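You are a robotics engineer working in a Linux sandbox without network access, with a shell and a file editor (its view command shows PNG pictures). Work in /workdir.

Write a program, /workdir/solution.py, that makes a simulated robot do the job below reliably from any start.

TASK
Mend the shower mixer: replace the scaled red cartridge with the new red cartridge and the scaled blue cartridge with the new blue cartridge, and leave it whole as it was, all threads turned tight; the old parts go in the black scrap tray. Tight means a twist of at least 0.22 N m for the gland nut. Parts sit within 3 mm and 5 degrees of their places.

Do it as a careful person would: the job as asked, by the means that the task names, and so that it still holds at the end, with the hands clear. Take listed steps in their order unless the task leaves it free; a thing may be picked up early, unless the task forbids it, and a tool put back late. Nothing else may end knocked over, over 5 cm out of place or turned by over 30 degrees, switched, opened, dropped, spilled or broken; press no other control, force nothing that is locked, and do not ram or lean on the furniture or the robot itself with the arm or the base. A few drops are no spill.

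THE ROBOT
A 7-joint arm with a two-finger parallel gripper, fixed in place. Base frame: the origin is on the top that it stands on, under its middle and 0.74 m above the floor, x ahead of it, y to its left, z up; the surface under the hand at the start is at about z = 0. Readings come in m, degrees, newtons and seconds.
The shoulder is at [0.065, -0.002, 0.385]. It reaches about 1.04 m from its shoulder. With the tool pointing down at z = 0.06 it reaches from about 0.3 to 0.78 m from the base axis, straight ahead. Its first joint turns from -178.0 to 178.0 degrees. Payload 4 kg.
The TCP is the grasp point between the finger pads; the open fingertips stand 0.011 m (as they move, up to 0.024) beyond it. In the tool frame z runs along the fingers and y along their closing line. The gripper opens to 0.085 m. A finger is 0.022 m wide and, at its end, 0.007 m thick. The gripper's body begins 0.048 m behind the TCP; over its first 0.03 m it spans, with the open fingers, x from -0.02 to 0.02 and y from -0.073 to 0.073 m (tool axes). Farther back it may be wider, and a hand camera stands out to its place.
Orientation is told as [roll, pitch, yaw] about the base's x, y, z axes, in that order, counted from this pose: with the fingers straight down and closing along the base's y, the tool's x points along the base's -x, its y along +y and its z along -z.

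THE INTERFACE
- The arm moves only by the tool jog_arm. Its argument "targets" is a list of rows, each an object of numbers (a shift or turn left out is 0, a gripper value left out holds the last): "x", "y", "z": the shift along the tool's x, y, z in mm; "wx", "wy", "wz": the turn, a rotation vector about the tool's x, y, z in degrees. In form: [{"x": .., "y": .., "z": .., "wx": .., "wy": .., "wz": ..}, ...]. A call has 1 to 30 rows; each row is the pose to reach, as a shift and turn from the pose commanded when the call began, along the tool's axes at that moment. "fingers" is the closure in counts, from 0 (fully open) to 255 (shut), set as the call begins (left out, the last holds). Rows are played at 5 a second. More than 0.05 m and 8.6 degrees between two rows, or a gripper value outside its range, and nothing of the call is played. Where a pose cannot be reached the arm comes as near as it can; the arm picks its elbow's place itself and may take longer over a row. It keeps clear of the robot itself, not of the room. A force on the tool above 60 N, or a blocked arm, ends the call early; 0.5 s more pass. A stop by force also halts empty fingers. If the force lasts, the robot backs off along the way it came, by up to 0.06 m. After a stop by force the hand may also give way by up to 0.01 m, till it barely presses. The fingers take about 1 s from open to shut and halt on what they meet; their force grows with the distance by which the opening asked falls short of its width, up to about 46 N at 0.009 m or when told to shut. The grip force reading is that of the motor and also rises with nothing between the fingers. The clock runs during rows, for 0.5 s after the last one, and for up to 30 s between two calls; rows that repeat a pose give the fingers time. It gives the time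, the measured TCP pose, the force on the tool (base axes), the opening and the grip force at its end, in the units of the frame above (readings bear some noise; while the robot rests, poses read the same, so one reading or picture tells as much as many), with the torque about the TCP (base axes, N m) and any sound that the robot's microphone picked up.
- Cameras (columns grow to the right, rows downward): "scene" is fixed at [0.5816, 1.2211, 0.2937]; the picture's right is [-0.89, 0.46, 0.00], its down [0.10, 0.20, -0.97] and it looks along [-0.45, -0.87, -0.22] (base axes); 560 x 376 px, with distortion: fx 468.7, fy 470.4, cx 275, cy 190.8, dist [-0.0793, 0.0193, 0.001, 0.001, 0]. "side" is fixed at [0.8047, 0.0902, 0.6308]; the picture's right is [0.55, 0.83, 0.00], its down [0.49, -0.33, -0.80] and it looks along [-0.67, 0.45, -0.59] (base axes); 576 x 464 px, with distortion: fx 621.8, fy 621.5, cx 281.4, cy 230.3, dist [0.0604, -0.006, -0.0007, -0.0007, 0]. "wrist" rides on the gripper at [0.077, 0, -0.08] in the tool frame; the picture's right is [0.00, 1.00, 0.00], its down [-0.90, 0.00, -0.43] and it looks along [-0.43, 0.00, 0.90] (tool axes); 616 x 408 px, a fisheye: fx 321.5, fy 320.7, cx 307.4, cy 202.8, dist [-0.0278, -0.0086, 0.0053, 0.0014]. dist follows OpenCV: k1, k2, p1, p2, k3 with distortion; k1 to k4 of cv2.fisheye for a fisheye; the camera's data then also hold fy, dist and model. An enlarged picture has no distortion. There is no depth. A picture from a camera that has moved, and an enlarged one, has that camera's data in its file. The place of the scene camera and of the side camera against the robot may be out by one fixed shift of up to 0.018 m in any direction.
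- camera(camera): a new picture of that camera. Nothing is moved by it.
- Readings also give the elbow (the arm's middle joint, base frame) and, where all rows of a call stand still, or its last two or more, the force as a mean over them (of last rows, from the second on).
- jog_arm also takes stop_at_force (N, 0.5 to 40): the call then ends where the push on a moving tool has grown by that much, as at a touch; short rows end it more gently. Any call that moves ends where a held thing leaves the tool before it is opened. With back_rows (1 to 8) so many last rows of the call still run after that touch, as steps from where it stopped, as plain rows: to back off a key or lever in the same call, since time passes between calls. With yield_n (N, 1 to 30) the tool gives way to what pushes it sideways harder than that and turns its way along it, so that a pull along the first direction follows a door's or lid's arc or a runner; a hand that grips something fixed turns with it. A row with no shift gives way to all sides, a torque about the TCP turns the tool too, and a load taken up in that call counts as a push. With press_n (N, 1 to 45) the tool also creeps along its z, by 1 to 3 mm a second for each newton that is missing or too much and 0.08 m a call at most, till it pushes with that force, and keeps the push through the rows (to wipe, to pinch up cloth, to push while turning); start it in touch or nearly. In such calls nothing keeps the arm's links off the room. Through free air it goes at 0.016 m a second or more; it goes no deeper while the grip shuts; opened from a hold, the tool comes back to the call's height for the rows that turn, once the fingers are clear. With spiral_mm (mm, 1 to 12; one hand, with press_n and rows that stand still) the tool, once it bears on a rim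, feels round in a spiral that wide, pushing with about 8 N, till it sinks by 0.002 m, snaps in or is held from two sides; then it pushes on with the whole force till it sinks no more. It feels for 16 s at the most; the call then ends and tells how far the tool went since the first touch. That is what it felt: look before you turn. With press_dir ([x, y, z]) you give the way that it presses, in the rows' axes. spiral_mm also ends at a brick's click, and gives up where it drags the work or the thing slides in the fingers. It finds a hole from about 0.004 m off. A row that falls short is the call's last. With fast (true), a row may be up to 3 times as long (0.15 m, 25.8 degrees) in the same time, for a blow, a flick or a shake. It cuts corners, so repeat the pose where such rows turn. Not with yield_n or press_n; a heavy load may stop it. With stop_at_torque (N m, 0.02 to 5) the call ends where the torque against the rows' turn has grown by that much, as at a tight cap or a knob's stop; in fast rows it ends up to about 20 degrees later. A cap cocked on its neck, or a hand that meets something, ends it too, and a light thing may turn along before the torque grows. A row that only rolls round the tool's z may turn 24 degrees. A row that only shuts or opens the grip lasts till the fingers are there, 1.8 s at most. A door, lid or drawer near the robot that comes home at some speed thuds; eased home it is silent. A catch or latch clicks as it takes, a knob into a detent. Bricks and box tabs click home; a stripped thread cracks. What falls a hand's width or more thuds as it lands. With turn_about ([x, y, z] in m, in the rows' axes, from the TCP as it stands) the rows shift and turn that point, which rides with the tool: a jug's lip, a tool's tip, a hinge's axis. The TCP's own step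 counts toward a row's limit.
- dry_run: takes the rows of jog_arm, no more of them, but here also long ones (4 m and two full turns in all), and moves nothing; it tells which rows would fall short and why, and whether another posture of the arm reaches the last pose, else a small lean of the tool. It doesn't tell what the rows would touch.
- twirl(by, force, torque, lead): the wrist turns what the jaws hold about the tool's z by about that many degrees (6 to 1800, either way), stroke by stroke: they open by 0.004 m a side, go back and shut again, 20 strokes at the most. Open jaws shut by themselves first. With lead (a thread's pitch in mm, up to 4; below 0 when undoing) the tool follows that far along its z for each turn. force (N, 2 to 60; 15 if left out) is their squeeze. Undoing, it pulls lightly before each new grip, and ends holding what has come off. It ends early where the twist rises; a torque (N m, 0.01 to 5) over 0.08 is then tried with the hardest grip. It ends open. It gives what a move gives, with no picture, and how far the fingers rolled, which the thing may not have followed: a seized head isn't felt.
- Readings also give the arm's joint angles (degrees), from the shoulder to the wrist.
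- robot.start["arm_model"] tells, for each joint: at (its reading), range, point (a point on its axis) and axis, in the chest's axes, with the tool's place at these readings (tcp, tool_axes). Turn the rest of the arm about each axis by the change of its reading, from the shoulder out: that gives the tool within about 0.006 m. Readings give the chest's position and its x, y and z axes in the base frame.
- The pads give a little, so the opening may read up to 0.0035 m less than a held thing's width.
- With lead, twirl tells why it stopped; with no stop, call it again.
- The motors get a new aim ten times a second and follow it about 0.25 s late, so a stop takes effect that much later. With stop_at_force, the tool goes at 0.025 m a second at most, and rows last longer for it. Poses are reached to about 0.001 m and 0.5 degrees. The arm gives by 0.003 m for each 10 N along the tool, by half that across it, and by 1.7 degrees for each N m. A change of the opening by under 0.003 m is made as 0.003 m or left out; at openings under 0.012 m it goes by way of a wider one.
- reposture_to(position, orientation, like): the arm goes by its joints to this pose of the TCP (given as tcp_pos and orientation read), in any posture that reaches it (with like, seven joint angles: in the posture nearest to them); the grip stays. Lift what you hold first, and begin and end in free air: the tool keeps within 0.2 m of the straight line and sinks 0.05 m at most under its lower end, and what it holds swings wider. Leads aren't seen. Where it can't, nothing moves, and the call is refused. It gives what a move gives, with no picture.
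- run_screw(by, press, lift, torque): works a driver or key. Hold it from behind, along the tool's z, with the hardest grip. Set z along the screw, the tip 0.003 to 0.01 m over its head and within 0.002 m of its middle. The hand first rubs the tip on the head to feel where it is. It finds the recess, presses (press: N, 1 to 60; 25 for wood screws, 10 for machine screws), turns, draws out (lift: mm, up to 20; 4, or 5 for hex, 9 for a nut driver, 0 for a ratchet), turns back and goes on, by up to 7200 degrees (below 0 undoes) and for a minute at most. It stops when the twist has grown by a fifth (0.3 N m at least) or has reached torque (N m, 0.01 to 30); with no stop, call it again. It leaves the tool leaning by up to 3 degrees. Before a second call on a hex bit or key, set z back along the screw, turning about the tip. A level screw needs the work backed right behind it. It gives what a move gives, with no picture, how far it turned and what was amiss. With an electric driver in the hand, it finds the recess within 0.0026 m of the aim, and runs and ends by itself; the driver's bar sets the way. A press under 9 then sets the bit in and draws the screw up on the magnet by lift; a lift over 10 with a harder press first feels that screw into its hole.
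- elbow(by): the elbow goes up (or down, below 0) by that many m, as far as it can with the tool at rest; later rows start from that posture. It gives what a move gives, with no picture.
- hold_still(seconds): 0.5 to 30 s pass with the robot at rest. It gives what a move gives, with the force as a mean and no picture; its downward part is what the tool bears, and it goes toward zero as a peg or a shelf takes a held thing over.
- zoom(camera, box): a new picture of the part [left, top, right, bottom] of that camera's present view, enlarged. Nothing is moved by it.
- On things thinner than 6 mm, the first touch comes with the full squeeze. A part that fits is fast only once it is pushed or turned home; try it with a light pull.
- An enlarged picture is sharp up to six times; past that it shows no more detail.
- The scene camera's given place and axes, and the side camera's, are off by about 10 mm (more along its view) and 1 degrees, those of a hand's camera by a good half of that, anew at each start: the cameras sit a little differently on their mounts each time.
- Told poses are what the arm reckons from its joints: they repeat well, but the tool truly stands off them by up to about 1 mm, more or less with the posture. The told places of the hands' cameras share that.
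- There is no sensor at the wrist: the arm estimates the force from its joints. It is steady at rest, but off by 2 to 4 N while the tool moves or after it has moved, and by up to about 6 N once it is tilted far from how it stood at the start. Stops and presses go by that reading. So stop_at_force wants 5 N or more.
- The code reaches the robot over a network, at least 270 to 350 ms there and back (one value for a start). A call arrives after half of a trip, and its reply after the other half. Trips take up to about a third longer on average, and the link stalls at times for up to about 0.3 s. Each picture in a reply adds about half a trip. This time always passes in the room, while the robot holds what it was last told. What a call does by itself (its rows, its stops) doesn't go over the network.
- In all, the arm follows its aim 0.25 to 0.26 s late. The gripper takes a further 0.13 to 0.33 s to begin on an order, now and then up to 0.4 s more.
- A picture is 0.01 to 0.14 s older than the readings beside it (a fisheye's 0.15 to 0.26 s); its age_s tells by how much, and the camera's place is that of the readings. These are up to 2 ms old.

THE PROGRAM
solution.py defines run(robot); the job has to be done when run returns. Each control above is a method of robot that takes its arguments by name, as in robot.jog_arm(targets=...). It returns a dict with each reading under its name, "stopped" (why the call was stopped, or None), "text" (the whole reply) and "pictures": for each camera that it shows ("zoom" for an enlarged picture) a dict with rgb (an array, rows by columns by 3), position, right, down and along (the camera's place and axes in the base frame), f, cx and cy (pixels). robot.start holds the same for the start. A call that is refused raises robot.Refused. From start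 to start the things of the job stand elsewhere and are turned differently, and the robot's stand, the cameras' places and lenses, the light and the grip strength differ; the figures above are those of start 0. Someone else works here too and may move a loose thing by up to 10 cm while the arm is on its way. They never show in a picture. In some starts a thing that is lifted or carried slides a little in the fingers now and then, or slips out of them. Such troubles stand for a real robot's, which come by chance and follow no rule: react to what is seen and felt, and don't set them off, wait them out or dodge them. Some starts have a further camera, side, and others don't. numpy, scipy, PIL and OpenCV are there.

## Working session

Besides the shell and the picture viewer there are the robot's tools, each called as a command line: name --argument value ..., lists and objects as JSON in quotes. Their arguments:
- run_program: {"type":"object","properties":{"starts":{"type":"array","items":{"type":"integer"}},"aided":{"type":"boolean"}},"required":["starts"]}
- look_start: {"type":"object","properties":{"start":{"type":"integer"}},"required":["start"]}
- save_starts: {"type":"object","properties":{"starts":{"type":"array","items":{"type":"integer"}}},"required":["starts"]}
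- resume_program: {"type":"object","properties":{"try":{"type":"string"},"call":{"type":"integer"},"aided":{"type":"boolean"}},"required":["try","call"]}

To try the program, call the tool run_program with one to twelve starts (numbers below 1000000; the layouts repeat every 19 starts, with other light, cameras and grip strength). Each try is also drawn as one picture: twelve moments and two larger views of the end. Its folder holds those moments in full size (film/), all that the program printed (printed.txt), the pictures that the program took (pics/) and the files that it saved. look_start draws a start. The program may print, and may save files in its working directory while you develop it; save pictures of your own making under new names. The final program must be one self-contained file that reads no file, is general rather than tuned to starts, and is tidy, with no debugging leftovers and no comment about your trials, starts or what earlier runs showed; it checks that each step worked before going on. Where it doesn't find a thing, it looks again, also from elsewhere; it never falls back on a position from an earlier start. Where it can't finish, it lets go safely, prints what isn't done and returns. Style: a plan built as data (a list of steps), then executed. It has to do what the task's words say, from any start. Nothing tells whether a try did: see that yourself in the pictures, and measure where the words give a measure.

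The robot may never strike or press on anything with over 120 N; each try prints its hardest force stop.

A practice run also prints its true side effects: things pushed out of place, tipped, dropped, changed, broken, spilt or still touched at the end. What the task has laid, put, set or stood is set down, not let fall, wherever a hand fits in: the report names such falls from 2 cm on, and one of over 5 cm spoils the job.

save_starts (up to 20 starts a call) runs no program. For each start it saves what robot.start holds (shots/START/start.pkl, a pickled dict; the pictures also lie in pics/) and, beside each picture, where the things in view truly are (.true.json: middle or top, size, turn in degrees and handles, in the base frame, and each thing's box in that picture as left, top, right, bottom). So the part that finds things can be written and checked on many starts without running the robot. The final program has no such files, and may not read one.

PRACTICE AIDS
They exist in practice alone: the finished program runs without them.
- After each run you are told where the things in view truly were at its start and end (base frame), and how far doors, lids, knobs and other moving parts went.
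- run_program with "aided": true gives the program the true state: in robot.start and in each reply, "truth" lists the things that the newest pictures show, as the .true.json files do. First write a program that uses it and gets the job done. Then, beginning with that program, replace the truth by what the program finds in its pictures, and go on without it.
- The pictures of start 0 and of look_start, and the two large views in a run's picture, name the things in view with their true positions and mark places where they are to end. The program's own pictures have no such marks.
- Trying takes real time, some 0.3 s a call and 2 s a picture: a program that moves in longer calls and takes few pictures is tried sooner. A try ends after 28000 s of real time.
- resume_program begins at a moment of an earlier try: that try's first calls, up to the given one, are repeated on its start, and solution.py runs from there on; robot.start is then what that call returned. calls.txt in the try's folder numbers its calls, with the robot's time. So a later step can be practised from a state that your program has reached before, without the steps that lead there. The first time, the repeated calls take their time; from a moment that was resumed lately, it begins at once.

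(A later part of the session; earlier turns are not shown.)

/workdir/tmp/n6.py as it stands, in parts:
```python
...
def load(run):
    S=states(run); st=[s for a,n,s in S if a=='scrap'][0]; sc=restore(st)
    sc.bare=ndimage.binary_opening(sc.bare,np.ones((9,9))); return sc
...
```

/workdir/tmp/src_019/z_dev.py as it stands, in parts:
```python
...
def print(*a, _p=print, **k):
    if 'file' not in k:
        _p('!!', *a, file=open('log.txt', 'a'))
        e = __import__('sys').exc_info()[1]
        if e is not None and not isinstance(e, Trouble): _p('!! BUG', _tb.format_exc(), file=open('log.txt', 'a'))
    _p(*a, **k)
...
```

```bash
cd /workdir; cat src/g_job.py | tail -n +331; cat src/f_grips.py
```

```text
        handle.snapped = "snap" in self.arm.heard or abs(self.arm.pose[2, 3] - hand[2, 3]) < 0.0015
        self.arm.play([at_height(self.arm.aim, self.arm.pose[2, 3])])
        if not handle.snapped:
            raise Trouble(f"the {handle.name} did not snap on")

    def stroke(self, nut, degrees, torque):
        """Turns the gripped nut clockwise by up to so much, with a new grip where the wrist has run out.

        Tells whether the twist has stopped it."""
        sense = np.sign(degrees)
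        room = ROLL_LIMIT + sense * polar(self.arm.aim)[3]
        if room < 20:
            back = 60 * ((2 * ROLL_LIMIT + 10 - room) // 60)
            self.arm.grip(nut.opening)
            if self.arm.roll(-sense * back, step=22):
                raise Trouble(self.arm.reply["stopped"])
            self.close_on(nut)
            room += back
        self.idle_twists.append(self.arm.twist)
        before = polar(self.arm.aim)[3]
        step = 3 if sense > 0 and nut.wound > NEARLY_DOWN - 1 else 15
        stopped = self.arm.roll(sense * min(abs(degrees), room), PITCH, step, stop_at_torque=torque)
        nut.wound += before - polar(self.arm.aim)[3]
        nut.pose = self.arm.aim @ self.grip
        if not stopped:
            self.idle_twists.append(self.arm.twist)
        return stopped

    def work_loose(self, nut):
        """Unscrews the gripped nut until a light pull lifts it; a thread that has only just caught is run in first."""
        for _ in range(14):
            if nut.wound > 1:
                if self.stroke(nut, -nut.wound, 0.7) and nut.wound < 400:
                    nut.wound = 0
                continue
            start = self.arm.aim
            if not self.arm.feel(raised(start, 0.006), step=0.002):
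                return
            self.arm.play([start])
            self.stroke(nut, 70, TIGHT)
            nut.wound = 240
        raise Trouble(f"the {nut.name} does not come off")

    def pull_tight(self):
        """Turns on in small steps; tells whether the twist then shows the nut to be tight."""
        idle, twists = np.median(self.idle_twists), []
        for _ in range(10):
            self.arm.roll(1.5)
            twists.append(self.arm.twist - idle)
            if len(twists) > 1 and min(twists[-2:]) >= TIGHT:
                return True
        return np.mean(twists[-5:]) >= 0.8 * TIGHT

    def recover(self):
        """Takes stock after a mishap and gets the hand clear of the work."""
        self.arm.read(self.robot.hold_still(seconds=0.5))
        part = self.held
        if part and self.arm.gap < part.width - 0.004:
            part.pose, part.fallen, self.held = self.arm.pose @ self.grip, True, None
            self.scene.forget(part)
        if not self.held and self.arm.gap > 0.005 and self.arm.reply["grasp_force"] > 10:
            self.arm.grip(self.arm.gap + 0.016)
        self.lift()

    # ------------------------------------------------------------ the steps

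    def survey(self, mixer):
        """Finds the mixer, learns from it how the camera sits, and maps the table."""
        self.arm.move(at_height(self.arm.aim, 0.38))
        self.overview = []
        for place in SURVEY if azimuth(self.arm.aim[:3, 3]) > 40 else SURVEY[::-1]:
            self.travel(vantage(*place))
            self.overview.append(self.look())
        fit = self.scene.discover(mixer, self.overview, together=False)
        if fit:
            self.scene.put(mixer, fit.pose)
        else:
            self.hunt(mixer)
        self.overview += self.look_around(mixer.place, 0.17)
        self.scene.calibrate(self.overview)
        if self.scene.calibrate(self.overview) > 1.5:
            raise Trouble("the views of the mixer do not agree")
        self.scene.learn_table(self.overview)

    def find(self, thing):
        fit = self.scene.discover(thing, self.overview)
        if fit:
            self.scene.put(thing, fit.pose)
        if not (fit and fit.sure):
            self.hunt(thing)

    def map_table(self, _):
        for view in self.overview:
            self.scene.map_ground(view)
        if not self.scene.bare.any():
            raise Trouble("no bare table is in sight")
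        self.scene.measure_ground()

    def remove(self, part):
        """Takes a part off the mixer and stands it on the table."""
        def targets():
            return self.scene.spots(part)

        self.bring(part, targets)
        self.set_down(targets)

    def scrap(self, part):
        """Sets a part down in the tray; one that has fallen in is set down anew if the fingers can get at it."""
        def targets():
            return self.scene.tray_spots(part)

        anew, part.fallen = part.fallen and Planner(self.scene, part).take(targets(), self.arm.aim), False
        if anew or self.held is part or not self.scene.in_tray(part):
            self.bring(part, targets)
            self.set_down(targets, self.scene.tray)
        part.scrapped = self.scene.in_tray(part)
        if not part.scrapped:
            raise Trouble(f"the {part.name} is not in the tray")

    def fit(self, part):
        play = part.stop if isinstance(part, Nut) else 0
        if not self.scene.is_home(part, play):
            self.bring(part, lambda: self.scene.seats(part))
            hand = self.insert(part)
            if isinstance(part, Handle):
                self.press_home(part, hand)
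            if isinstance(part, Nut):
                part.wound = 0
            part.pose, part.fitted = raised(hand, play) @ self.grip, True
            self.let_go()
        self.locate(part, self.look())
        if not self.scene.is_home(part, play):
            raise Trouble(f"the {part.name} is not in its place")

    def tighten(self, nut):
        """Screws a nut down, slowly at the end, until it is tight; takes it off for a new start if it won't be."""
        if not self.scene.is_home(nut, nut.stop):
            self.fit(nut)
        self.grasp(nut, lambda: None, ROLL_LIMIT)
        self.idle_twists, tight = [self.arm.twist], False
        for _ in range(14):
            left = NEARLY_DOWN - nut.wound
            tight = self.stroke(nut, left if left > 1 else 90, TIGHT) and self.pull_tight()
            if tight:
                break
        self.let_go()
        self.locate(nut, self.look())
        if not (tight and self.scene.is_home(nut)):
            self.remove(nut)
            raise Trouble(f"the {nut.name} did not come tight on its seat")

    def inspect(self, thing):
        """Sees that the outer parts are on the mixer, or that the old ones are in the tray."""
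        self.travel(facing(thing.place, 0, 0.2))
        view = self.look()
        if thing is self.scene.tray:
            seen = [thing] + [part for part in self.scene.parts if part.name.startswith("scaled")]
        else:
            seen = [part for part in self.scene.parts if isinstance(part, (Handle, Plate))]
        for other in seen:
            self.locate(other, view)
            if other.name.startswith("scaled"):
                self.scrap(other)
            elif other is not thing and not self.scene.is_home(other):
                raise Trouble(f"the {other.name} is not in its place")

    def attempt(self, action, name):
        """Does a step, with a few new tries after a mishap; tells whether it is done."""
        thing = self.scene.named(name)
        for count in range(8):
            try:
                if self.held and (self.held is not thing or self.grip_in_doubt or count % 3 == 2):
                    self.set_aside()
                if thing.pose is None and thing.last_seen is not None:
                    self.hunt(thing)
                getattr(self, action)(thing)
                return True
            except Exception as trouble:
                print(f"{action} {name}: {trouble}")
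                self.recover()
        return False

    def withdraw(self):
        """Puts down what is in the hand, if need be just where it is, and takes the hand up and away."""
        for last_try in (False, False, True):
                self.recover()
                if self.held and last_try:
                    self.arm.feel(at_height(self.arm.aim, 0.02))
                    self.let_go()
                if self.held:
                    self.set_aside()
                self.travel(vantage(0.5, np.clip(azimuth(self.arm.aim[:3, 3]), 0, 80), 0))
                return


PLAN = [
    ("survey", "mixer"),
    ("find", "scrap tray"),
    ("map_table", "mixer"),
    ("find", "new red cartridge"),
    ("find", "new blue cartridge"),
    ("remove", "red handle"),
    ("remove", "blue handle"),
    ("remove", "cover plate"),
    ("remove", "red gland nut"),
    ("scrap", "scaled red cartridge"),
    ("fit", "new red cartridge"),
    ("fit", "red gland nut"),
    ("tighten", "red gland nut"),
    ("remove", "blue gland nut"),
    ("scrap", "scaled blue cartridge"),
    ("fit", "new blue cartridge"),
    ("fit", "blue gland nut"),
    ("tighten", "blue gland nut"),
    ("fit", "cover plate"),
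    ("fit", "red handle"),
    ("fit", "blue handle"),
    ("inspect", "scrap tray"),
    ("inspect", "mixer"),
]


def run(robot):
    job = Job(robot)
    left = list(PLAN)
    while left and job.attempt(*left[0]):
        left.pop(0)
    job.withdraw()
    print("Not done: " + "; ".join(" ".join(step) for step in left) if left else "The mixer is mended.")
# ---------------------------------------------------------------- grips and places

MOST_LEAN, MOST_SLANT, LEAST_BITE, FINGERS_FIRST, REGRIP = 62, 0.52, 0.003, 0.007, 3
HAND_BLOCKS = [((-0.038, 0.038), (-0.042, 0.042), (-0.1, -0.06)), ((-0.065, 0.045), (-0.045, 0.045), (-0.16, -0.088)),
               ((0.04, 0.1), (-0.035, 0.035), (-0.17, -0.072)), ((-0.05, 0.05), (-0.05, 0.05), (-0.33, -0.15))]


def hand_cloud(opening):
    """Points all over the hand, in the tool frame."""
    bodies = finger_hulls(opening) + [np.array(list(itertools.product(*block))) for block in HAND_BLOCKS]
    return np.unique(np.vstack([between(body) for body in bodies]).round(4), axis=0)


class Planner:
    """Chooses how to take a part and where to put it, so that the arm reaches and the hand has room.

    A lenient one has wider limits, for a part that sits in the fingers a little otherwise than planned."""

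    def __init__(self, scene, part, lenient=False):
        self.scene, self.part, self.lenient = scene, part, lenient
        self.floor = np.maximum(scene.heights(part), BOARD_TOP * scene.wooden)
        self.margins = [ndimage.grey_dilation(self.floor, size) for size in (3, 5, 7)]
        self.cloud = hand_cloud(part.opening) + [0, 0, finger_reach(part.width) - finger_reach(part.opening)]

    def sunk(self, points):
        """By how much the deepest of some points lies in what is on the table."""
        return float((self.floor[cell_of(points)] + 0.0005 - points[:, 2]).max())

    def bite(self, grip):
        """How deep the part's flanks lie between the pads, and how much wider than its usual grip it is there."""
        x, y, z = apply(grip, self.part.shape.samples[:, :3]).T
        tip, half = finger_reach(self.part.width), self.part.width / 2
        inside = (np.abs(x) < 0.012) & (z < tip)
        if ((np.abs(x) < 0.04) & (z < -0.04)).any():
            return 0.0, 0.0
        return tip - z[inside & (np.abs(y) > 0.99 * half)].min(initial=tip), np.abs(y[inside]).max(initial=half) - half

    def holds(self, resting):
        """The poses that look the same as the resting one, and poses of the hand in their frame.

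        A part that is not upright is taken from its -x side, which is on top when it lies."""
        part = self.part
        if resting[2, 2] > 0.8:
            return [resting], [hand_pose((x, 0, part.hold), yaw, lean)
                               for x in part.holds_at for yaw in part.facings for lean in range(-30, 31, 10)]
        if part.symmetry or resting[2, 2] < -0.9:
            spins = range(0, 360, part.symmetry or 20)
        else:
            spins = heading(-resting[2, :2]) + np.arange(-60, 61, 10)
        yaws = (0, 180, 30, 210) if isinstance(part, Nut) else (0, 180)
        local = [hand_pose((x, 0, z), yaw, lean) @ shift(z=-0.01)
                 for x in part.holds_at for z in part.waists for yaw in yaws for lean in range(-180, 180, 5)]
        return ([resting @ turn(z=spin) for spin in spins],
                [hand for hand in local if hand[0, 2] > -0.01 or isinstance(part, Plate)])

    def grasps(self, resting):
        """Poses of the hand on the part where it rests, each with the part's pose in that hand and a price."""
        part = self.part
        foot = lowest(resting, part.shape.corners)
        tips = [(x, 0, finger_reach(part.width)) for x in (-0.012, 0.012)]
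        fingers = self.cloud[self.cloud[:, 2] > 0]
        for pose, grasp in itertools.product(*self.holds(resting)):
            hand = pose @ grasp
            if abs(hand[2, 1]) < MOST_SLANT and hand[2, 2] < -np.cos(np.radians(MOST_LEAN)):
                up = (UP - hand[2, 1] * hand[:3, 1]) / (1 - hand[2, 1] ** 2)
                hand = shift(*up * max(0, foot + 0.0022 - lowest(hand, tips))) @ hand
                rise = max(0, self.sunk(apply(hand, fingers)) + 0.0001)
                hand = shift(*up * rise) @ hand
                grip = inverse(hand) @ pose
                depth, excess = self.bite(grip)
                if depth > LEAST_BITE and excess < 0.0035:
                    yield hand, grip, 100 * rise + 200 * max(0.007 - depth, 0) + 1000 * excess

    def cost(self, hand, pose):
        """What speaks against this pose of the hand with the part at that pose; infinite where it can't be."""
        lean, foot = angle(hand[:3, 2], -UP), lowest(pose, self.part.shape.corners)
        on_mixer = pose[2, 2] > 0.99 and foot > 0.03
        most_lean = self.part.lean if on_mixer else MOST_LEAN + 8 * self.lenient
        if abs(hand[2, 1]) > MOST_SLANT + 0.05 * self.lenient or lean > most_lean:
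            return np.inf
        if not reachable(hand) or not reachable(raised(hand, CRUISE - foot)):
            return np.inf
        points = apply(hand, self.cloud)
        early = 0 if on_mixer else np.clip(foot + 0.001 - points[:, 2].min(), 0, FINGERS_FIRST * (1 + self.lenient))
        points[:, 2] += early
        if self.sunk(points) > 0:
            return np.inf
        cells = cell_of(points)
        stretch, bend, roll = posture(hand)
        by_leaflet = np.mean(self.scene.tall[cells] & (points[:, 2] < LEAFLET_TOP))
        cramped = 0 if on_mixer else sum((points[:, 2] < margin[cells]).any() for margin in self.margins)
        off_centre = abs((inverse(pose) @ hand)[0, 3])
        balked = sum(distance(hand, other) < 0.015 and abs(hand[:3, 1] @ other[:3, 1]) > 0.9
                     and angle(hand[:3, 2], other[:3, 2]) < 15 for other in self.scene.balked)
        return (0.7 * cramped + lean * (0.02 if hand[2, 0] >= 0 else 0.035) + 2 * abs(hand[2, 1]) + 15 * off_centre
                + 0.3 * (roll / 150) ** 2 + 20 * max(stretch - 0.69, 0) + 0.04 * max(28 - bend, 0)
                + (by_leaflet > 0) + 20 * by_leaflet + 200 * (self.scene.brush(hand) + early) + 3 * balked)

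    def stopovers(self):
        """Spots for a part that needs a new grip: upright ones, else ones from which it can be tipped further up."""
        part = self.part
        ends = self.scene.spots(part)
        if isinstance(part, Plate):
            hands = [hand_pose((0, 0, part.hold), yaw) for yaw in part.facings]
            hands = [hand for hand in hands if reachable(self.scene.mixer.pose @ part.seat @ hand)]
            ends = [(price, pose) for price, pose in ends if any(reachable(pose @ hand) for hand in hands)]
        found = ends
        for before, rest in zip(part.rests, part.rests[1:]):
            if part.pose[2, 2] < rest[2, 2] + 0.7:
                grips = [(price + self.place(grip, ends)[0], inverse(grip)) for hand, grip, price in self.grasps(rest)
                         if abs(hand[2, 1]) < 0.01 and angle(grip[2, :3], -before[2, :3]) < MOST_LEAN]
                ends = self.onward(self.scene.spots(part, rest), grips)
                found = found + ends
        return sorted(found, key=lambda pair: pair[0])

    def onward(self, spots, grips):
        """Some spots from which one of the priced grips can take the part, with the cost of all that follows."""
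        grips = sorted((pair for pair in grips if pair[0] < np.inf), key=lambda pair: pair[0])
        grips, found = grips[::len(grips) // 16 + 1], []
        for price, pose in spots:
            cost = min((later + self.cost(pose @ hand, pose) for later, hand in grips), default=np.inf)
            if cost < np.inf:
                found.append((price + cost + REGRIP, pose))
            if len(found) == 60:
                break
        return sorted(found, key=lambda pair: pair[0])

    @staticmethod
    def detour(start, end):
        return 0.003 * abs(posture(start)[2] - posture(end)[2]) + distance(start, at_height(end, start[2, 3]))

    def place(self, grip, targets, start=None, bound=np.inf):
        """The least cost of bringing the part to one of the targets in this grip, and the hand's pose for it."""
        best, back = (bound, None), inverse(grip)
        for price, pose in targets:
            if price >= best[0]:
                break
            cost = price + self.cost(pose @ back, pose)
            if cost < best[0] and start is not None:
                cost += self.detour(start, pose @ back)
            if cost < best[0]:
                best = cost, pose @ back
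        return best

    def cheapest(self, options, targets):
        """The least total cost, and its grasp, of priced grasps that bring the part to one of the targets."""
        bound, best = np.inf, None
        for cost, hand, grip in sorted(options, key=lambda option: option[0]):
            if cost < bound:
                rest, end = self.place(grip, targets, hand, bound - cost) if targets is not None else (0, hand)
                if end is not None:
                    bound, best = cost + rest, (hand, grip)
        return bound, best

    def take(self, targets, start, roll=None):
        """The best grasp that brings the part to one of the targets, if need be close to a roll; or None."""
        options = []
        for hand, grip, price in self.grasps(self.part.pose):
            wish = self.detour(start, hand) if roll is None else 0.01 * abs(posture(hand)[2] - roll)
            options.append((self.cost(hand, hand @ grip) + price + wish, hand, grip))
        return self.cheapest(options, targets)[1]
```

```bash
cd /workdir; cat src/d_things.py; cat src/z_dev.py; cat src/y_slide.py
```

```text
# ---------------------------------------------------------------- the things of the job

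SIDES = {"red": (RED, -0.05), "blue": (BLUE, 0.05)}
BOARD_TOP, TRAY_FLOOR, PITCH = 0.008, 0.004, 0.002


class Thing:
    """Its frame has the origin under its middle and z along its axis; pose is None until it is found.

    marks: (paint, place, area) of patches to find it by.
    pairs: (place, area) of blue patches with a red twin at -x, which give the thing's direction.
    tilts: the turns about its y with which it lies on a level top, upright first.
    symmetry: the turn about its axis that leaves it looking the same, 0 for a round thing.
    patience: from how many more places it may be looked for."""

    marks, pairs, tilts, symmetry = (), (), (0,), 0
    fitted, scrapped, last_seen, patience = False, False, None, 32

    def __init__(self, name, *solids):
        self.name, self.shape, self.pose = name, Shape(*solids), None
        self.rests = [self.tipped(y=tilt) for tilt in self.tilts]

    def tipped(self, x=0, y=0):
        """The pose in which it touches a level top when it is turned so."""
        return raised(turn(x, y), -lowest(turn(x, y), self.shape.corners))

    @property
    def place(self):
        return self.pose[:3, 3]

    def middle(self, pose):
        return apply(pose, (self.shape.corners.min(axis=0) + self.shape.corners.max(axis=0)) / 2)

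    @property
    def upright(self):
        return self.pose[2, 2] > 0.95

    def turned_as_before(self, pose):
        """The pose; a round thing that still stands upright is taken to have kept its turn."""
        if self.symmetry or self.last_seen is None or min(pose[2, 2], self.last_seen[2, 2]) < 0.95:
            return pose
        return pose @ turn(z=heading(self.last_seen[:3, 0]) - heading(pose[:3, 0]))


class Part(Thing):
    """A thing that goes on the mixer.

    seat: its pose on the mixer.
    entry, stop: how far above the seat it can first meet the mixer, and where it comes to rest by itself.
    width: what the fingers close on.
    facings, holds_at: the directions from which they can do so, and the places along its x.
    hold: the height above its foot of the TCP in the usual grip from above.
    waists: the places along its axis for the pads when it does not stand upright.
    lean: how far the hand may lean while it takes the part off the mixer or puts it on.
    pull: the force that may be needed to lift it.
    askew, ledges: the turns about its x and y with which, and the heights at which, it may lie after a fall.
    dangles: the tilts with which it may hang on the tip of a stem.
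    flips: the changes of its pose that only its coloured spots give away.
    fallen: whether it lies where it has fallen."""

    seat = entry = width = hold = waists = None
    stop, facings, holds_at, lean, pull = 0.0, range(0, 360, 15), (0,), 8, 15
    askew, ledges, dangles, flips, fallen = [(0, 25), (0, 60), (0, 120), (0, 155)], (), (), (), False

    @property
    def opening(self):
        return self.width + 0.016


class Body(Thing):
    symmetry = 360
    pairs = [((0.05, 0, 0.119), 0.0005), ((0.083, 0, 0.081), 0.00015), ((0.05, -0.034, 0.009), 0.00025),
             ((0.109, 0, 0.028), 0.0004)]

    def __init__(self):
        solids = [prism(rectangle(0.2383, 0.0986), 0, 0.008, spacing=0.004, rims=[1]),
                  lathe([(0.0142, -0.1016), (0.0142, 0.1016)], BRASS, shift(z=0.024) @ turn(y=90),
                        spacing=0.004, rims=[]),
                  lathe([(0.0117, 0), (0.0117, 0.045)], BRASS, shift(z=0.024) @ turn(x=-90), rims=[1])]
        for paint, x in SIDES.values():
            solids += [lathe([(0.0089, 0.009)], paint, shift(x, -0.0341)),
                       lathe([(0.0145, 0.1016), (0.0145, 0.1156)], paint, shift(z=0.024) @ turn(y=90 * np.sign(x))),
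                       lathe([(0.0152, 0.024), (0.0152, 0.06)], BRASS, shift(x), rims=[1])]
        super().__init__("mixer", *solids)


class Tray(Thing):
    marks, symmetry = [(DARK, (0, 0, 0.016), 0.015)], 180

    def __init__(self):
        super().__init__("scrap tray", prism(rectangle(0.13, 0.11, 0.012), 0, 0.028, DARK, spacing=0.004))


class Handle(Part):
    """snapped: whether it has been pressed onto its stem and not been pulled since."""

    snapped, ledges, dangles, flips = True, (0.081,), (15, 35), [shift(z=0.036) @ turn(x=180)]
    width, hold, waists, entry, stop, pull, tilts = 0.042, 0.027, (0.016, 0.026), 0.027, 0.006, 40, (0, 90, 180)

    def __init__(self, side):
        paint, x = SIDES[side]
        super().__init__(side + " handle", lathe([(0.021, 0), (0.021, 0.033), (0.018, 0.036)]),
                         lathe([(0.0129, 0.0362)], paint))
        self.marks = [(paint, (0, 0, 0.036), 0.0005), (PLAIN, (0, 0, 0.018), 0.002)]
        self.seat = shift(x, 0, 0.083)


class Plate(Part):
    length, width, hold, waists, entry, seat = 0.19, 0.056, 0.022, (0.012,), 0.039, shift(z=0.071)
    facings, holds_at, symmetry, tilts = (0, 180), (0, -0.02, 0.02, -0.04, 0.04, -0.06, 0.06), 360, (0, 90, 180)
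    marks, pairs, ledges = [(PLAIN, (0, 0, 0.005), 0.01)], [((0.083, 0, 0.01), 0.00015)], (0.04, 0.071, 0.11)
    askew = ([(sense * x, 0) for x in range(20, 180, 20) for sense in (-1, 1)]
             + [(0, y) for y in (-30, -15, 15, 30, 150, 165)])
    flips = [turn(z=180), shift(z=0.01) @ turn(x=180), shift(z=0.01) @ turn(y=180)]

    def __init__(self):
        super().__init__("cover plate", prism(rectangle(self.length, 0.0558), 0, 0.01, spacing=0.004),
                         *[lathe([(0.0069, 0.0105)], paint, shift(1.66 * x)) for paint, x in SIDES.values()],
                         *[lathe([(0.0073, 0)], PLAIN, shift(x) @ face)
                           for _, x in SIDES.values() for face in (shift(z=0.01), turn(x=180))])


class Nut(Part):
    """wound: by how many degrees it is screwed on."""

    width, hold, waists, entry, stop = 0.039, 0.025, (0.011, 0.016), 0.045, 0.006
    facings, symmetry, tilts, dangles, wound = range(30, 360, 60), 60, (0, 90, 180), (15, 35, 55, 165), 1230
    marks = [(BRASS, (0, 0, 0.011), 0.0016), (PLAIN, (0, 0, 0.011), 0.0018)]

    def __init__(self, side):
        super().__init__(side + " gland nut", prism(polygon(6, 0.0225, 30), 0, 0.022, BRASS),
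                         lathe([(0.007, 0.022)]), lathe([(0.0157, 0)], PLAIN, turn(x=180)))
        self.seat = shift(SIDES[side][1], 0, 0.049)


class Cartridge(Part):
    width, hold, waists, entry, lean, tilts = 0.012, 0.062, (0.04, 0.048, 0.06), 0.02, 36, (0, 99.5)
    askew = [(0, 30), (0, 55), (0, 80), (0, 120), (0, 140)]

    def __init__(self, age, side):
        paint, x = SIDES[side]
        metal = BRASS if age == "new" else PLAIN
        super().__init__(f"{age} {side} cartridge", lathe([(0.01, 0), (0.01, 0.02)], metal, rims=[0]),
                         lathe([(0.0134, 0.0205), (0.0134, 0.0248)], paint),
                         lathe([(0.006, 0.025), (0.006, 0.069), (0.0052, 0.07)], metal, rims=[1, 2]))
        self.marks, self.new = [(paint, (0, 0, 0.023), 0.0003)], age == "new"
        self.seat = shift(x, 0, 0.04)




import pickle as _pickle, time as _time, traceback as _tb
_S = {}
def _P(*a):
    with open('log.txt', 'a') as f: print(*a, file=f)
def _mm(v, n=1): return np.round(np.asarray(v) * 1000, n).tolist()
def _fmt(p): return f"{_mm(p[:3,3])} y{heading(p[:3,0] if abs(p[2,2])>.9 else p[:3,2]):.1f} t{angle(p[:3,2],UP):.1f}"
class _Rec:
    def __init__(s, robot):
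        s._r = robot; s.start = robot.start; s.Refused = robot.Refused; s._f = open('rec.pkl', 'wb'); s._t = _time.time(); s.n = 0; s.t = 0; s.truth = []
        s._put('start', {}, robot.start)
    def _put(s, name, kw, r):
        d = dict(r); d.pop('arm_model', None)
        d['pictures'] = {k: {a: (b if a != 'rgb' else None) for a, b in p.items()} for k, p in r.get('pictures', {}).items()}
        _pickle.dump((name, kw, d, _time.time() - s._t), s._f); s._f.flush()
        s.t = r.get('t', s.t)
        if name == 'camera': s.truth = r.get('truth', [])
        if r.get('heard'): _P('    heard', r['heard'])
    def __getattr__(s, name):
        def call(**kw):
            r = getattr(s._r, name)(**kw); s.n += 1; s._put(name, kw, r); s.last = r
            return r
        return call
def _wrap(cls, name, after):
    f = cls.__dict__[name]; static = isinstance(f, staticmethod); f = f.__func__ if static else f
    def g(*a, **k):
        t0 = _time.process_time(); before = None
        for x in a[:2]:
            if isinstance(x, Thing) and x.pose is not None: before = x.pose.copy()
        r = f(*a, **k); after(a, k, r, before, _time.process_time() - t0); return r
    setattr(cls, name, staticmethod(g) if static else g)
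def _truth(thing, pose):
    key = {'mixer': 'shower', 'scrap tray': 'tray'}.get(thing.name, thing.name.replace(' handle', ' topped').replace('red gland', 'gland').replace('blue gland', 'gland'))
    mid = apply(pose, (0, 0, .004 if 'tray' in key else thing.shape.corners[:, 2].max() / 2))
    d = [mid - np.array(t.get('centre', t.get('top'))) for t in _S['r'].truth if key in t['name']]
    return 'err ' + str(_mm(min(d, key=np.linalg.norm))) if d else ''
def _fit(tag):
    def after(a, k, r, before, dt):
        thing = [x for x in a[:2] if isinstance(x, Thing)][0]
        if r is None: return _P(f"    {tag} {thing.name}: none cpu{dt:.0f}")
        d = '' if before is None else f"d{_mm((r.pose - before)[:3, 3])} r{np.round(rotvec(r.pose @ inverse(before)), 1).tolist()}"
        _P(f"    {tag} #{_S['r'].n} {thing.name}: s{r.score:.2f} w{r.weight:.2f} n{r.count} {_fmt(r.pose)} {d} {_truth(thing, r.pose)} cpu{dt:.0f}")
    return after
for _n in ('track', 'discover', 'settle', 'in_hand', 'pin_down'): _wrap(Scene, _n, _fit(_n))
def _arm(tag):
    def after(a, k, r, before, dt):
        s = a[0]; q = s.reply
        _P(f"  {tag} #{_S['r'].n} {_mm(a[1][:3, 3]) if tag == 'feel' else np.round(a[1], 1)} -> {r} p{_mm(s.pose[:3,3])} roll{polar(s.pose)[3]:.0f} lean{angle(s.pose[:3,2],-UP):.1f} F{q['force']} Tz{s.twist} gap{s.gap}")
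    return after
for _n in ('feel', 'roll'): _wrap(Arm, _n, _arm(_n))
_wrap(Arm, 'play', lambda a, k, r, b, dt: _P('  SPIRAL', a[0].reply['text'][:420].replace('\n', ' ')) if 'press_n' in k else _P('  STOP', a[0].reply['stopped']) if r and 'fast' in k else None)
_wrap(Scene, 'calibrate', lambda a, k, r, b, dt: _P('    calibrate', r, np.round(untwist(a[0].mount.error) * [1e3, 1e3, 1e3, 1, 1, 1], 2).tolist(), _fmt(a[0].mixer.pose)))
_wrap(Scene, 'is_bare', lambda a, k, r, b, dt: _P('    bare', r, _fmt(a[3])))
def _looked(a, k, r, b, dt):
    _P(f"  look #{_S['r'].n} t{_S['r'].t} p{_mm(r.hand[:3,3],0)} roll{polar(r.hand)[3]:.0f} lean{angle(r.hand[:3,2],-UP):.0f}")
    st = _state(a[0]); st['maps'] = dict(table_colour=a[0].scene.table_colour)
    with open('looks.pkl', 'ab') as f: _pickle.dump(st, f)
_wrap(Job, 'look', _looked)
_wrap(Job, 'examine', lambda a, k, r, b, dt: _P('  EXAMINED', a[1].name, *([f's{r.score:.2f} w{r.weight:.2f} n{r.count}', _fmt(r.pose)] if r else ['NONE']), [{k: v for k, v in t.items() if k in ('centre', 'tilt', 'yaw')} for t in _S['r'].truth if a[1].name.split()[-1] in t['name'] and (a[1].name.replace(' handle', ' topped')[:8] in t['name'] or 'nut' in t['name'])]))
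_wrap(Job, 'press_home', lambda a, k, r, b, dt: _P('  pressed', _mm(a[0].arm.pose[2, 3] - a[2][2, 3])))
_attempt, _recover = Job.attempt, Job.recover
def _state(job):
    s = job.scene
    return dict(mount=s.mount.error, maps={k: getattr(s, k) for k in ('bare', 'wooden', 'paper', 'tall', 'table_colour')}, held=job.held and job.held.name, grip=job.grip, aim=job.arm.aim, n=_S['r'].n,
                things={t.name: {k: v for k, v in t.__dict__.items() if k in ('pose', 'fitted', 'scrapped', 'wound', 'last_seen')} for t in [s.mixer, s.tray] + s.parts})
def _attempt2(job, action, name):
    _P(f"== {action} {name} #{_S['r'].n} t{_S['r'].t} real{_time.time() - _S['r']._t:.0f}")
    _S['job'] = job
    _S.setdefault('states', []).append((action, name, copy.deepcopy(_state(job))))
    import gzip
    with gzip.open('states.pkl.gz', 'wb') as f: _pickle.dump(_S['states'], f)
    return _attempt(job, action, name)
Job.attempt = _attempt2
def print(*a, _p=print, **k):
    if 'file' not in k:
        _p('!!', *a, file=open('log.txt', 'a'))
        e = __import__('sys').exc_info()[1]
        if e is not None and not isinstance(e, Trouble): _p('!! BUG', _tb.format_exc(), file=open('log.txt', 'a'))
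    _p(*a, **k)
_run = run
def run(robot):
    _S.clear(); _S['r'] = _Rec(robot)
    try: _run(_S['r'])
    except Exception: _P(_tb.format_exc()); raise
    _P('END', _S['r'].t, round(_time.time() - _S['r']._t))


def _rng(): return _S.setdefault('rng', np.random.default_rng(int(abs(_S['r'].start['pictures']['wrist']['rgb'].astype(int).sum()))))
_grasp = Job.grasp
def _grasp2(job, part, targets, roll=None):
    _grasp(job, part, targets, roll)
    done = _S.setdefault('slid', set())
    key = (part.name, part.fitted)
    if key in done or not part.upright or part.fitted and isinstance(part, Nut): return
    done.add(key)
    if _rng().random() < (0.6 if isinstance(part, Cartridge) else 0.3):
        most = {Cartridge: 0.023, Handle: 0.018, Nut: 0.012, Plate: 0.005}[type(part)]
        s = most * _rng().uniform(0.4, 1)
        _P('  SLIDE', part.name, round(s * 1000, 1))
        job.arm.grip(part.opening); job.arm.feel(raised(job.arm.aim, s)); job.arm.grip(0)
Job.grasp = _grasp2
_carry = Job.carry
def _carry2(job, *a, **k):
    r = _carry(job, *a, **k)
    done = _S.setdefault('dropped', set())
    if job.held.name.startswith('scaled') and job.held.name not in done:
        done.add(job.held.name)
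        if _rng().random() < 0.5:
            _P('  DROP', job.held.name, _fmt(job.arm.aim @ job.grip))
            job.arm.play([shift(*_rng().normal(0, 0.008, 2)) @ job.arm.aim], fast=True, fingers=counts(job.arm.gap + 0.006)); job.arm.grip(0)
            raise Trouble('dropped on purpose')
    return r
Job.carry = _carry2
_attempt3 = Job.attempt
def _attempt4(job, action, name):
    s = job.scene
    if action in ('remove', 'scrap', 'fit', 'tighten', 'inspect') and _rng().random() < 0.15:
        thing = s.tray if action in ('scrap', 'inspect') and _rng().random() < 0.7 else s.mixer
        d = direction(_rng().uniform(0, 360)) * _rng().uniform(0.03, 0.1); yaw = _rng().uniform(-20, 20)
        _P('  MOVED', thing.name, _mm(d), round(yaw))
        s.put(thing, shift(*d) @ thing.pose @ turn(z=yaw))
    return _attempt3(job, action, name)
Job.attempt = _attempt4
```

```bash
cd /workdir; ls runs | tail -12; grep -n -E '^!!|^==|DROP|SLIDE|MOVED|EXAMINED|scrap tray' runs/020_start645/log.txt | cut -c1-220 | head -80
```

```text
019_start623
019_start624
019_start625
019_start626
020_start612
020_start631
020_start633
020_start634
020_start636
020_start638
020_start641
020_start645
1:== survey mixer #0 t0.0 real0
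12:== find scrap tray #17 t35.7 real130
13:    discover #17 scrap tray: s0.62 w1.92 n705 [395.6, 763.6, -1.7] y60.6 t0.0  err [-0.4, -0.4, -1.7] cpu4
14:== map_table mixer #17 t35.7 real137
15:== find new red cartridge #17 t35.7 real138
17:== find new blue cartridge #17 t35.7 real154
19:== remove red handle #17 t35.7 real159
32:== remove blue handle #31 t89.7 real327
37:  SLIDE blue handle 17.7
47:!! remove blue handle: the load slipped
54:  EXAMINED blue handle s0.79 w1.46 n652 [382.0, 352.4, -0.2] y-0.0 t0.0 [{'centre': [0.382, 0.353, 0.018], 'yaw': 76.0, 'tilt': 0}]
58:  SLIDE blue handle 11.1
67:== remove cover plate #71 t203.4 real752
72:  SLIDE cover plate 2.5
79:!! remove cover plate: the load slipped
86:  EXAMINED cover plate s0.79 w1.47 n667 [424.0, 583.3, 14.6] y61.6 t169.6 [{'centre': [0.425, 0.584, 0.011], 'yaw': 62.0, 'tilt': 172}]
117:  MOVED mixer [-35.5, -57.6, 0.0] -1
118:== remove red gland nut #138 t433.8 real1540
145:== scrap scaled red cartridge #176 t548.7 real2023
153:    track #183 scrap tray: s0.70 w0.38 n90 [397.6, 766.5, 0.1] y61.1 t0.0 d[-0.2, -2.4, 1.8] r[0.0, 0.0, 0.3] err [1.6, 2.5, 0.1] cpu0
154:  DROP scaled red cartridge [388.6, 750.4, 146.4] y120.2 t5.9
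156:!! scrap scaled red cartridge: dropped on purpose
163:  EXAMINED scaled red cartridge s0.78 w1.44 n452 [385.3, 745.2, 3.5] y0.0 t0.0 [{'centre': [0.385, 0.746, 0.039], 'yaw': 102.0, 'tilt': 0}]
167:  SLIDE scaled red cartridge 11.0
172:    track #205 scrap tray: s0.82 w0.46 n78 [393.6, 760.0, -0.1] y60.8 t0.0 d[-2.6, -4.1, 1.9] r[0.0, -0.0, 0.1] err [-2.4, -4.0, -0.1] cpu0
175:    track #211 scrap tray: s0.92 w0.62 n120 [395.5, 763.2, -0.2] y60.9 t0.0 d[1.9, 3.3, -0.0] r[-0.0, -0.0, 0.1] err [-0.5, -0.8, -0.2] cpu0
177:== fit new red cartridge #211 t643.4 real2335
190:== fit red gland nut #226 t682.7 real2483
203:== tighten red gland nut #241 t720.9 real2643
221:== remove blue gland nut #266 t795.1 real2949
243:  MOVED scrap tray [19.8, 76.9, 0.0] 17
244:== scrap scaled blue cartridge #298 t897.5 real3359
249:  SLIDE scaled blue cartridge 14.4
264:  SLIDE scaled blue cartridge 9.2
293:!! scrap scaled blue cartridge: no grip on the scaled blue cartridge suits its place
335:!! scrap scaled blue cartridge: no grip on the scaled blue cartridge suits its place
377:!! scrap scaled blue cartridge: no grip on the scaled blue cartridge suits its place
422:!! scrap scaled blue cartridge: no grip on the scaled blue cartridge suits its place
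464:!! scrap scaled blue cartridge: no grip on the scaled blue cartridge suits its place
506:!! scrap scaled blue cartridge: no grip on the scaled blue cartridge suits its place
548:!! scrap scaled blue cartridge: no grip on the scaled blue cartridge suits its place
590:!! scrap scaled blue cartridge: no grip on the scaled blue cartridge suits its place
593:!! Not done: scrap scaled blue cartridge; fit new blue cartridge; fit blue gland nut; tighten blue gland nut; fit cover plate; fit red handle; fit blue handle; inspect scrap tray; inspect mixer
```

```bash
cd /workdir; head -60 runs/020_start634/log.txt | cut -c1-250; head -20 runs/020_start634/calls.txt | cut -c1-250
```

```text
== survey mixer #0 t0.0 real0
  STOP stopped in row 2: the arm was blocked (arm near the robot's body); the commanded pose is now the measured one
!! survey mixer: stopped in row 2: the arm was blocked (arm near the robot's body); the commanded pose is now the measured one
  feel #2 [40.6, 457.8, 340.2] -> False p[40.3, 457.4, 339.6] roll88 lean0.0 F[0.6, 0.1, -0.6] Tz0.11 gap0.0852
  STOP stopped in row 2: the arm was blocked (arm near the robot's body); the commanded pose is now the measured one
!! survey mixer: stopped in row 2: the arm was blocked (arm near the robot's body); the commanded pose is now the measured one
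  feel #4 [40.6, 457.8, 343.4] -> False p[40.4, 457.6, 342.8] roll88 lean0.0 F[0.3, -0.2, 0.7] Tz0.02 gap0.0852
  STOP stopped in row 2: the arm was blocked (arm near the robot's body); the commanded pose is now the measured one
!! survey mixer: stopped in row 2: the arm was blocked (arm near the robot's body); the commanded pose is now the measured one
  feel #6 [40.6, 457.8, 356.0] -> False p[40.2, 457.2, 355.0] roll88 lean0.0 F[1.2, -0.5, 0.0] Tz0.13 gap0.0852
  STOP stopped in row 2: the arm was blocked (arm near the robot's body); the commanded pose is now the measured one
!! survey mixer: stopped in row 2: the arm was blocked (arm near the robot's body); the commanded pose is now the measured one
  feel #8 [40.6, 457.8, 364.4] -> False p[40.2, 457.1, 363.6] roll88 lean0.0 F[0.3, 0.2, 0.7] Tz-0.05 gap0.0852
  STOP stopped in row 1: the arm was blocked (arm near the robot's body); the commanded pose is now the measured one
!! survey mixer: stopped in row 1: the arm was blocked (arm near the robot's body); the commanded pose is now the measured one
  feel #10 [40.6, 457.8, 367.0] -> False p[40.3, 456.8, 366.1] roll88 lean0.0 F[-0.1, 0.6, -1.3] Tz-0.04 gap0.0852
  STOP stopped in row 5: the arm was blocked (arm near the robot's body); the commanded pose is now the measured one
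!! survey mixer: stopped in row 5: the arm was blocked (arm near the robot's body); the commanded pose is now the measured one
  feel #13 [87.5, 507.5, 370.7] -> False p[88.1, 506.8, 370.2] roll49 lean9.3 F[0.4, 0.1, -0.7] Tz-0.12 gap0.0852
  look #16 t19.6 p[159.0, 562.0, 360.0] roll0 lean22
  look #18 t22.7 p[395.0, 460.0, 360.0] roll-0 lean22
  look #20 t25.8 p[567.0, 258.0, 361.0] roll-0 lean22
  look #22 t28.9 p[629.0, -0.0, 361.0] roll-0 lean22
    discover #22 mixer: s0.79 w0.49 n404 [344.5, 407.3, -0.3] y74.0 t0.0  err [5.5, -4.7, -0.3] cpu1
  look #24 t35.6 p[345.0, 407.0, 169.0] roll110 lean0
  look #26 t39.0 p[344.0, 407.0, 171.0] roll-0 lean0
  look #29 t44.9 p[344.0, 407.0, 171.0] roll-110 lean0
    calibrate 0.4766015927586636 [-2.22, 2.38, 1.49, 0.31, -0.54, -0.89] [338.9, 412.3, 0.0] y74.7 t0.0
    calibrate 0.4892103726321155 [-2.17, 2.41, 1.49, 0.32, -0.55, -0.89] [338.9, 412.3, 0.0] y74.7 t0.0
== find scrap tray #29 t44.9 real152
    discover #29 scrap tray: s0.71 w2.50 n646 [280.9, 661.5, -2.8] y71.2 t0.0  err [-1.1, 0.5, -2.8] cpu3
== map_table mixer #29 t44.9 real155
== find new red cartridge #29 t44.9 real155
    discover #29 new red cartridge: s0.80 w1.95 n567 [346.3, 109.1, 7.7] y-0.0 t0.0  err [0.3, 0.1, -0.3] cpu6
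== find new blue cartridge #29 t44.9 real161
    discover #29 new blue cartridge: s0.78 w2.36 n599 [289.0, 173.5, 7.9] y-0.0 t0.0  err [0.0, -0.5, -0.1] cpu6
== remove red handle #29 t44.9 real167
  look #31 t65.6 p[326.0, 364.0, 169.0] roll-54 lean0
    track #31 mixer: s0.78 w0.48 n791 [338.7, 412.3, 0.0] y74.6 t0.1 d[-0.1, 0.0, 0.0] r[0.0, 0.0, -0.0] err [-0.3, 0.3, 0.0] cpu0
    settle #31 red handle: s0.71 w0.41 n218 [325.6, 364.0, 83.1] y74.6 t0.0 d[0.1, 0.0, 0.1] r[-0.0, -0.0, -0.0] err [-0.4, 0.0, 0.1] cpu0
  feel #32 [325.6, 364.0, 110.1] -> False p[325.6, 363.6, 109.7] roll-54 lean0.0 F[0.2, 0.0, 1.6] Tz0.26 gap0.0584
  SLIDE red handle 16.2
  feel #35 [325.6, 364.0, 126.4] -> False p[325.3, 363.8, 126.3] roll-54 lean0.0 F[0.5, -0.3, -1.6] Tz-0.2 gap0.058
    heard pop
  feel #37 [325.6, 364.0, 171.6] -> False p[326.1, 364.0, 171.5] roll-54 lean0.1 F[1.1, 0.3, -1.9] Tz-0.11 gap0.0416
  look #39 t83.2 p[132.0, 577.0, 171.0] roll-53 lean0
    in_hand #39 red handle: s0.85 w0.55 n164 [132.7, 576.7, 127.9] y105.0 t0.2 d[0.4, -0.3, -16.6] r[-0.1, 0.1, 0.0] err [-0.2, -0.2, 0.9] cpu0
    bare True [132.5, 577.5, 0.0] y105.0 t0.0
  look #41 t86.0 p[132.0, 578.0, 188.0] roll-53 lean0
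    in_hand #41 red handle: s0.86 w0.56 n166 [132.1, 577.4, 144.3] y105.0 t0.3 d[-0.1, 0.1, -0.2] r[-0.0, -0.0, 0.0] err [0.1, -0.6, 1.3] cpu0
    bare True [132.5, 577.5, 0.0] y105.0 t0.0
  feel #43 [132.0, 577.6, 33.4] -> True p[132.8, 578.4, 44.2] roll-53 lean0.4 F[1.4, -0.8, 1.1] Tz0.2 gap0.0416
  look #47 t100.0 p[132.0, 578.0, 169.0] roll-53 lean0
    track #47 red handle: s0.67 w0.37 n218 [132.6, 577.7, -0.1] y105.0 t0.0 d[0.1, 0.2, -0.1] r[-0.0, -0.0, 0.0] err [-0.4, -0.3, -0.1] cpu0
== remove blue handle #47 t100.0 real357
  look #49 t103.4 p[352.0, 460.0, 169.0] roll-43 lean0
    track #49 mixer: s0.86 w0.56 n597 [338.7, 412.3, 0.2] y74.7 t0.1 d[0.0, -0.0, 0.2] r[-0.0, 0.0, 0.0] err [-0.2, 0.3, 0.2] cpu0
    settle #49 blue handle: s0.76 w0.46 n218 [352.0, 460.5, 83.1] y74.7 t0.1 d[-0.1, -0.0, -0.1] r[-0.0, -0.0, 0.0] err [0.0, -0.5, 0.1] cpu0
  feel #50 [352.0, 460.5, 110.1] -> False p[351.7, 460.2, 110.0] roll-43 lean0.1 F[1.5, 0.2, 1.1] Tz0.28 gap0.058
    heard pop
1 1.2 s jog_arm
2 2.5 s hold_still
3 3.6 s jog_arm
4 4.9 s hold_still
5 6.1 s jog_arm
6 7.4 s hold_still
7 8.6 s jog_arm
8 9.9 s hold_still
9 11.0 s jog_arm
10 12.3 s hold_still
11 13.3 s jog_arm
12 15.1 s jog_arm
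13 16.4 s hold_still
14 17.4 s jog_arm
15 19.6 s jog_arm
16 19.9 s camera
17 22.7 s jog_arm
18 23.0 s camera
19 25.8 s jog_arm
20 26.1 s camera
```

View /workdir/runs/020_start634/pics/000_scene.png

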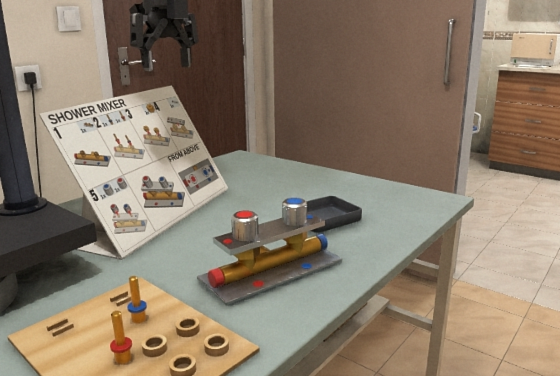

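```bash
cd /workdir; cat > tmp/js.py <<'E'
import pickle,glob,numpy as np,math,os
rows=[]
for d in sorted(glob.glob('runs/0*_start*')):
    f=d+'/rec.pkl'
    if not os.path.exists(f): continue
    with open(f,'rb') as h:
        try: r=pickle.load(h)[2]
        except Exception: continue
    p=r['tcp_pos']; az=math.degrees(math.atan2(p[1],p[0]-.06))
    rows.append((az,d,p,r['joint angles'],r['elbow']))
rows.sort(key=lambda r:-r[0])
for r in rows[:22]: print(round(r[0],1),r[1][5:],r[2],r[3],r[4])
print(len(rows), rows[-1][0])
with open('runs/020_start634/rec.pkl','rb') as h:
    for k in range(17):
        n,kw,r,t=pickle.load(h)
        print(n,r.get('tcp_pos'),r.get('joint angles'),r.get('elbow'),r.get('stopped'), len(kw.get('targets',[])))
E
python3 tmp/js.py; grep -l "near the robot" runs/*/log.txt
```

```text
120.8 015_start202 [-0.1894, 0.4187, 0.2732] [100.0, 35.7, -33.5, 88.9, 21.4, 62.0, 41.2] [0.024, 0.2401, 0.7289]
118.5 018_start505 [-0.1314, 0.3525, 0.2512] [88.3, 30.2, -42.9, 107.4, 25.7, 52.3, 36.7] [0.073, 0.2079, 0.7511]
117.9 020_start638 [-0.1665, 0.4286, 0.3311] [97.4, 31.3, -33.0, 83.8, 17.5, 70.0, 47.5] [0.0391, 0.215, 0.746]
116.3 009_start12 [-0.1538, 0.4332, 0.3502] [96.3, 29.8, -32.1, 82.0, 16.0, 72.7, 50.2] [0.0438, 0.2061, 0.752]
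108.2 018_start509 [-0.0885, 0.4516, 0.2879] [98.2, 29.8, -15.1, 90.7, 8.6, 60.6, 64.4] [0.036, 0.2069, 0.751]
107.9 015_start190 [-0.0856, 0.4514, 0.3269] [92.2, 28.5, -24.2, 86.6, 12.3, 67.4, 61.6] [0.0579, 0.1988, 0.756]
107.8 017_start410 [-0.0733, 0.4152, 0.274] [93.3, 27.0, -20.5, 99.5, 11.1, 55.5, 61.9] [0.055, 0.189, 0.7609]
101.1 008_start3 [-0.027, 0.4427, 0.3421] [96.4, 22.9, -6.6, 89.9, 2.8, 67.4, 76.5] [0.047, 0.163, 0.7731]
101.1 011_start3 [-0.027, 0.4427, 0.3421] [96.4, 22.9, -6.6, 89.9, 2.8, 67.4, 76.5] [0.047, 0.163, 0.7731]
100.2 010_start17 [-0.0225, 0.459, 0.2604] [93.8, 30.3, -9.3, 94.9, 5.7, 55.3, 74.9] [0.0509, 0.2111, 0.749]
97.9 019_start613 [-0.0041, 0.4597, 0.3592] [93.8, 23.6, -5.9, 85.5, 2.5, 71.0, 80.0] [0.0539, 0.168, 0.771]
97.5 012_start123 [-0.0009, 0.4598, 0.2503] [92.3, 30.7, -7.6, 96.3, 4.8, 53.3, 78.2] [0.0571, 0.214, 0.7469]
97.2 017_start421 [0.0019, 0.4601, 0.3406] [92.8, 24.4, -6.2, 87.8, 2.8, 67.9, 80.6] [0.057, 0.1741, 0.768]
95.4 019_start620 [0.0163, 0.4592, 0.2547] [89.9, 30.1, -8.0, 96.4, 5.0, 53.9, 80.2] [0.0658, 0.2099, 0.7491]
94.1 017_start417 [0.0287, 0.4407, 0.3454] [89.9, 21.4, -5.6, 91.5, 2.2, 67.1, 84.0] [0.066, 0.1529, 0.7769]
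93.7 015_start205 [0.0303, 0.4589, 0.2626] [87.8, 29.3, -8.4, 96.1, 4.9, 54.9, 81.9] [0.0732, 0.2049, 0.752]
93.4 016_start300 [0.0288, 0.5304, 0.2641] [88.3, 37.6, -8.4, 80.6, 5.8, 62.3, 82.3] [0.0732, 0.255, 0.7188]
92.4 020_start634 [0.0406, 0.4578, 0.3386] [87.2, 24.0, -7.5, 89.0, 3.3, 67.2, 84.7] [0.074, 0.17, 0.77]
90.5 015_start193 [0.0559, 0.5211, 0.2806] [86.1, 35.1, -7.0, 81.6, 4.5, 63.5, 86.1] [0.0819, 0.2399, 0.73]
90.0 020_start636 [0.06, 0.4893, 0.3524] [85.2, 27.3, -7.4, 81.0, 3.6, 71.9, 87.1] [0.082, 0.1911, 0.7589]
89.1 012_start115 [0.0681, 0.4891, 0.2627] [83.1, 32.7, -9.1, 89.9, 5.8, 57.8, 86.2] [0.0929, 0.2241, 0.739]
88.1 015_start197 [0.0744, 0.4259, 0.3259] [83.1, 20.7, -6.5, 96.6, 2.6, 62.9, 89.6] [0.083, 0.1459, 0.7791]
95 -33.3826562825566
start [0.0406, 0.4578, 0.3386] [87.2, 24.0, -7.5, 89.0, 3.3, 67.2, 84.7] [0.074, 0.17, 0.77] None 0
jog_arm [0.0403, 0.4579, 0.3402] [87.0, 23.9, -7.7, 88.9, 3.4, 67.4, 84.6] [0.0738, 0.1689, 0.7699] stopped in row 2: the arm was blocked (arm near the robot's body); the commanded pose is now the measured one 2
hold_still [0.0403, 0.4574, 0.3396] [87.0, 23.9, -7.7, 88.9, 3.4, 67.4, 84.6] [0.0738, 0.1689, 0.7699] None 0
jog_arm [0.0402, 0.4576, 0.3434] [86.7, 23.7, -8.1, 88.5, 3.5, 67.9, 84.5] [0.0749, 0.1682, 0.77] stopped in row 2: the arm was blocked (arm near the robot's body); the commanded pose is now the measured one 2
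hold_still [0.0404, 0.4576, 0.3428] [86.7, 23.8, -8.1, 88.6, 3.5, 67.9, 84.5] [0.0749, 0.1682, 0.77] None 0
jog_arm [0.0401, 0.4574, 0.356] [86.4, 23.1, -8.6, 87.1, 3.6, 70.0, 84.4] [0.076, 0.163, 0.7718] stopped in row 2: the arm was blocked (arm near the robot's body); the commanded pose is now the measured one 2
hold_still [0.0402, 0.4572, 0.355] [86.4, 23.2, -8.6, 87.2, 3.6, 70.0, 84.4] [0.0758, 0.164, 0.7721] None 0
jog_arm [0.0401, 0.457, 0.3644] [86.2, 22.7, -9.0, 86.1, 3.6, 71.4, 84.3] [0.076, 0.1609, 0.7732] stopped in row 2: the arm was blocked (arm near the robot's body); the commanded pose is now the measured one 2
hold_still [0.0402, 0.4571, 0.3636] [86.2, 22.8, -9.0, 86.1, 3.6, 71.4, 84.3] [0.076, 0.1609, 0.7732] None 0
jog_arm [0.0404, 0.4571, 0.367] [86.0, 22.6, -9.3, 85.8, 3.7, 71.8, 84.2] [0.0772, 0.1599, 0.7741] stopped in row 1: the arm was blocked (arm near the robot's body); the commanded pose is now the measured one 1
hold_still [0.0403, 0.4568, 0.3661] [86.0, 22.7, -9.3, 85.9, 3.7, 71.8, 84.2] [0.0772, 0.1599, 0.7741] None 0
jog_arm [0.0403, 0.4563, 0.3793] [85.8, 22.1, -9.5, 84.3, 3.7, 74.0, 84.3] [0.0772, 0.1559, 0.7749] None 1
jog_arm [0.0886, 0.507, 0.3703] [85.6, 22.2, -1.3, 86.1, 0.5, 62.3, 48.5] [0.077, 0.1581, 0.774] stopped in row 5: the arm was blocked (arm near the robot's body); the commanded pose is now the measured one 10
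hold_still [0.0881, 0.5068, 0.3702] [85.7, 22.2, -1.4, 86.1, 0.5, 62.4, 48.7] [0.077, 0.1581, 0.774] None 0
jog_arm [0.088, 0.5068, 0.3801] [85.6, 21.8, -1.5, 84.9, 0.5, 64.0, 48.7] [0.0767, 0.1552, 0.776] None 1
jog_arm [0.1591, 0.5615, 0.3596] [86.3, 23.1, 9.5, 90.7, -6.5, 44.6, 5.8] [0.0761, 0.165, 0.772] None 7
camera None None None None 0
runs/020_start634/log.txt
```

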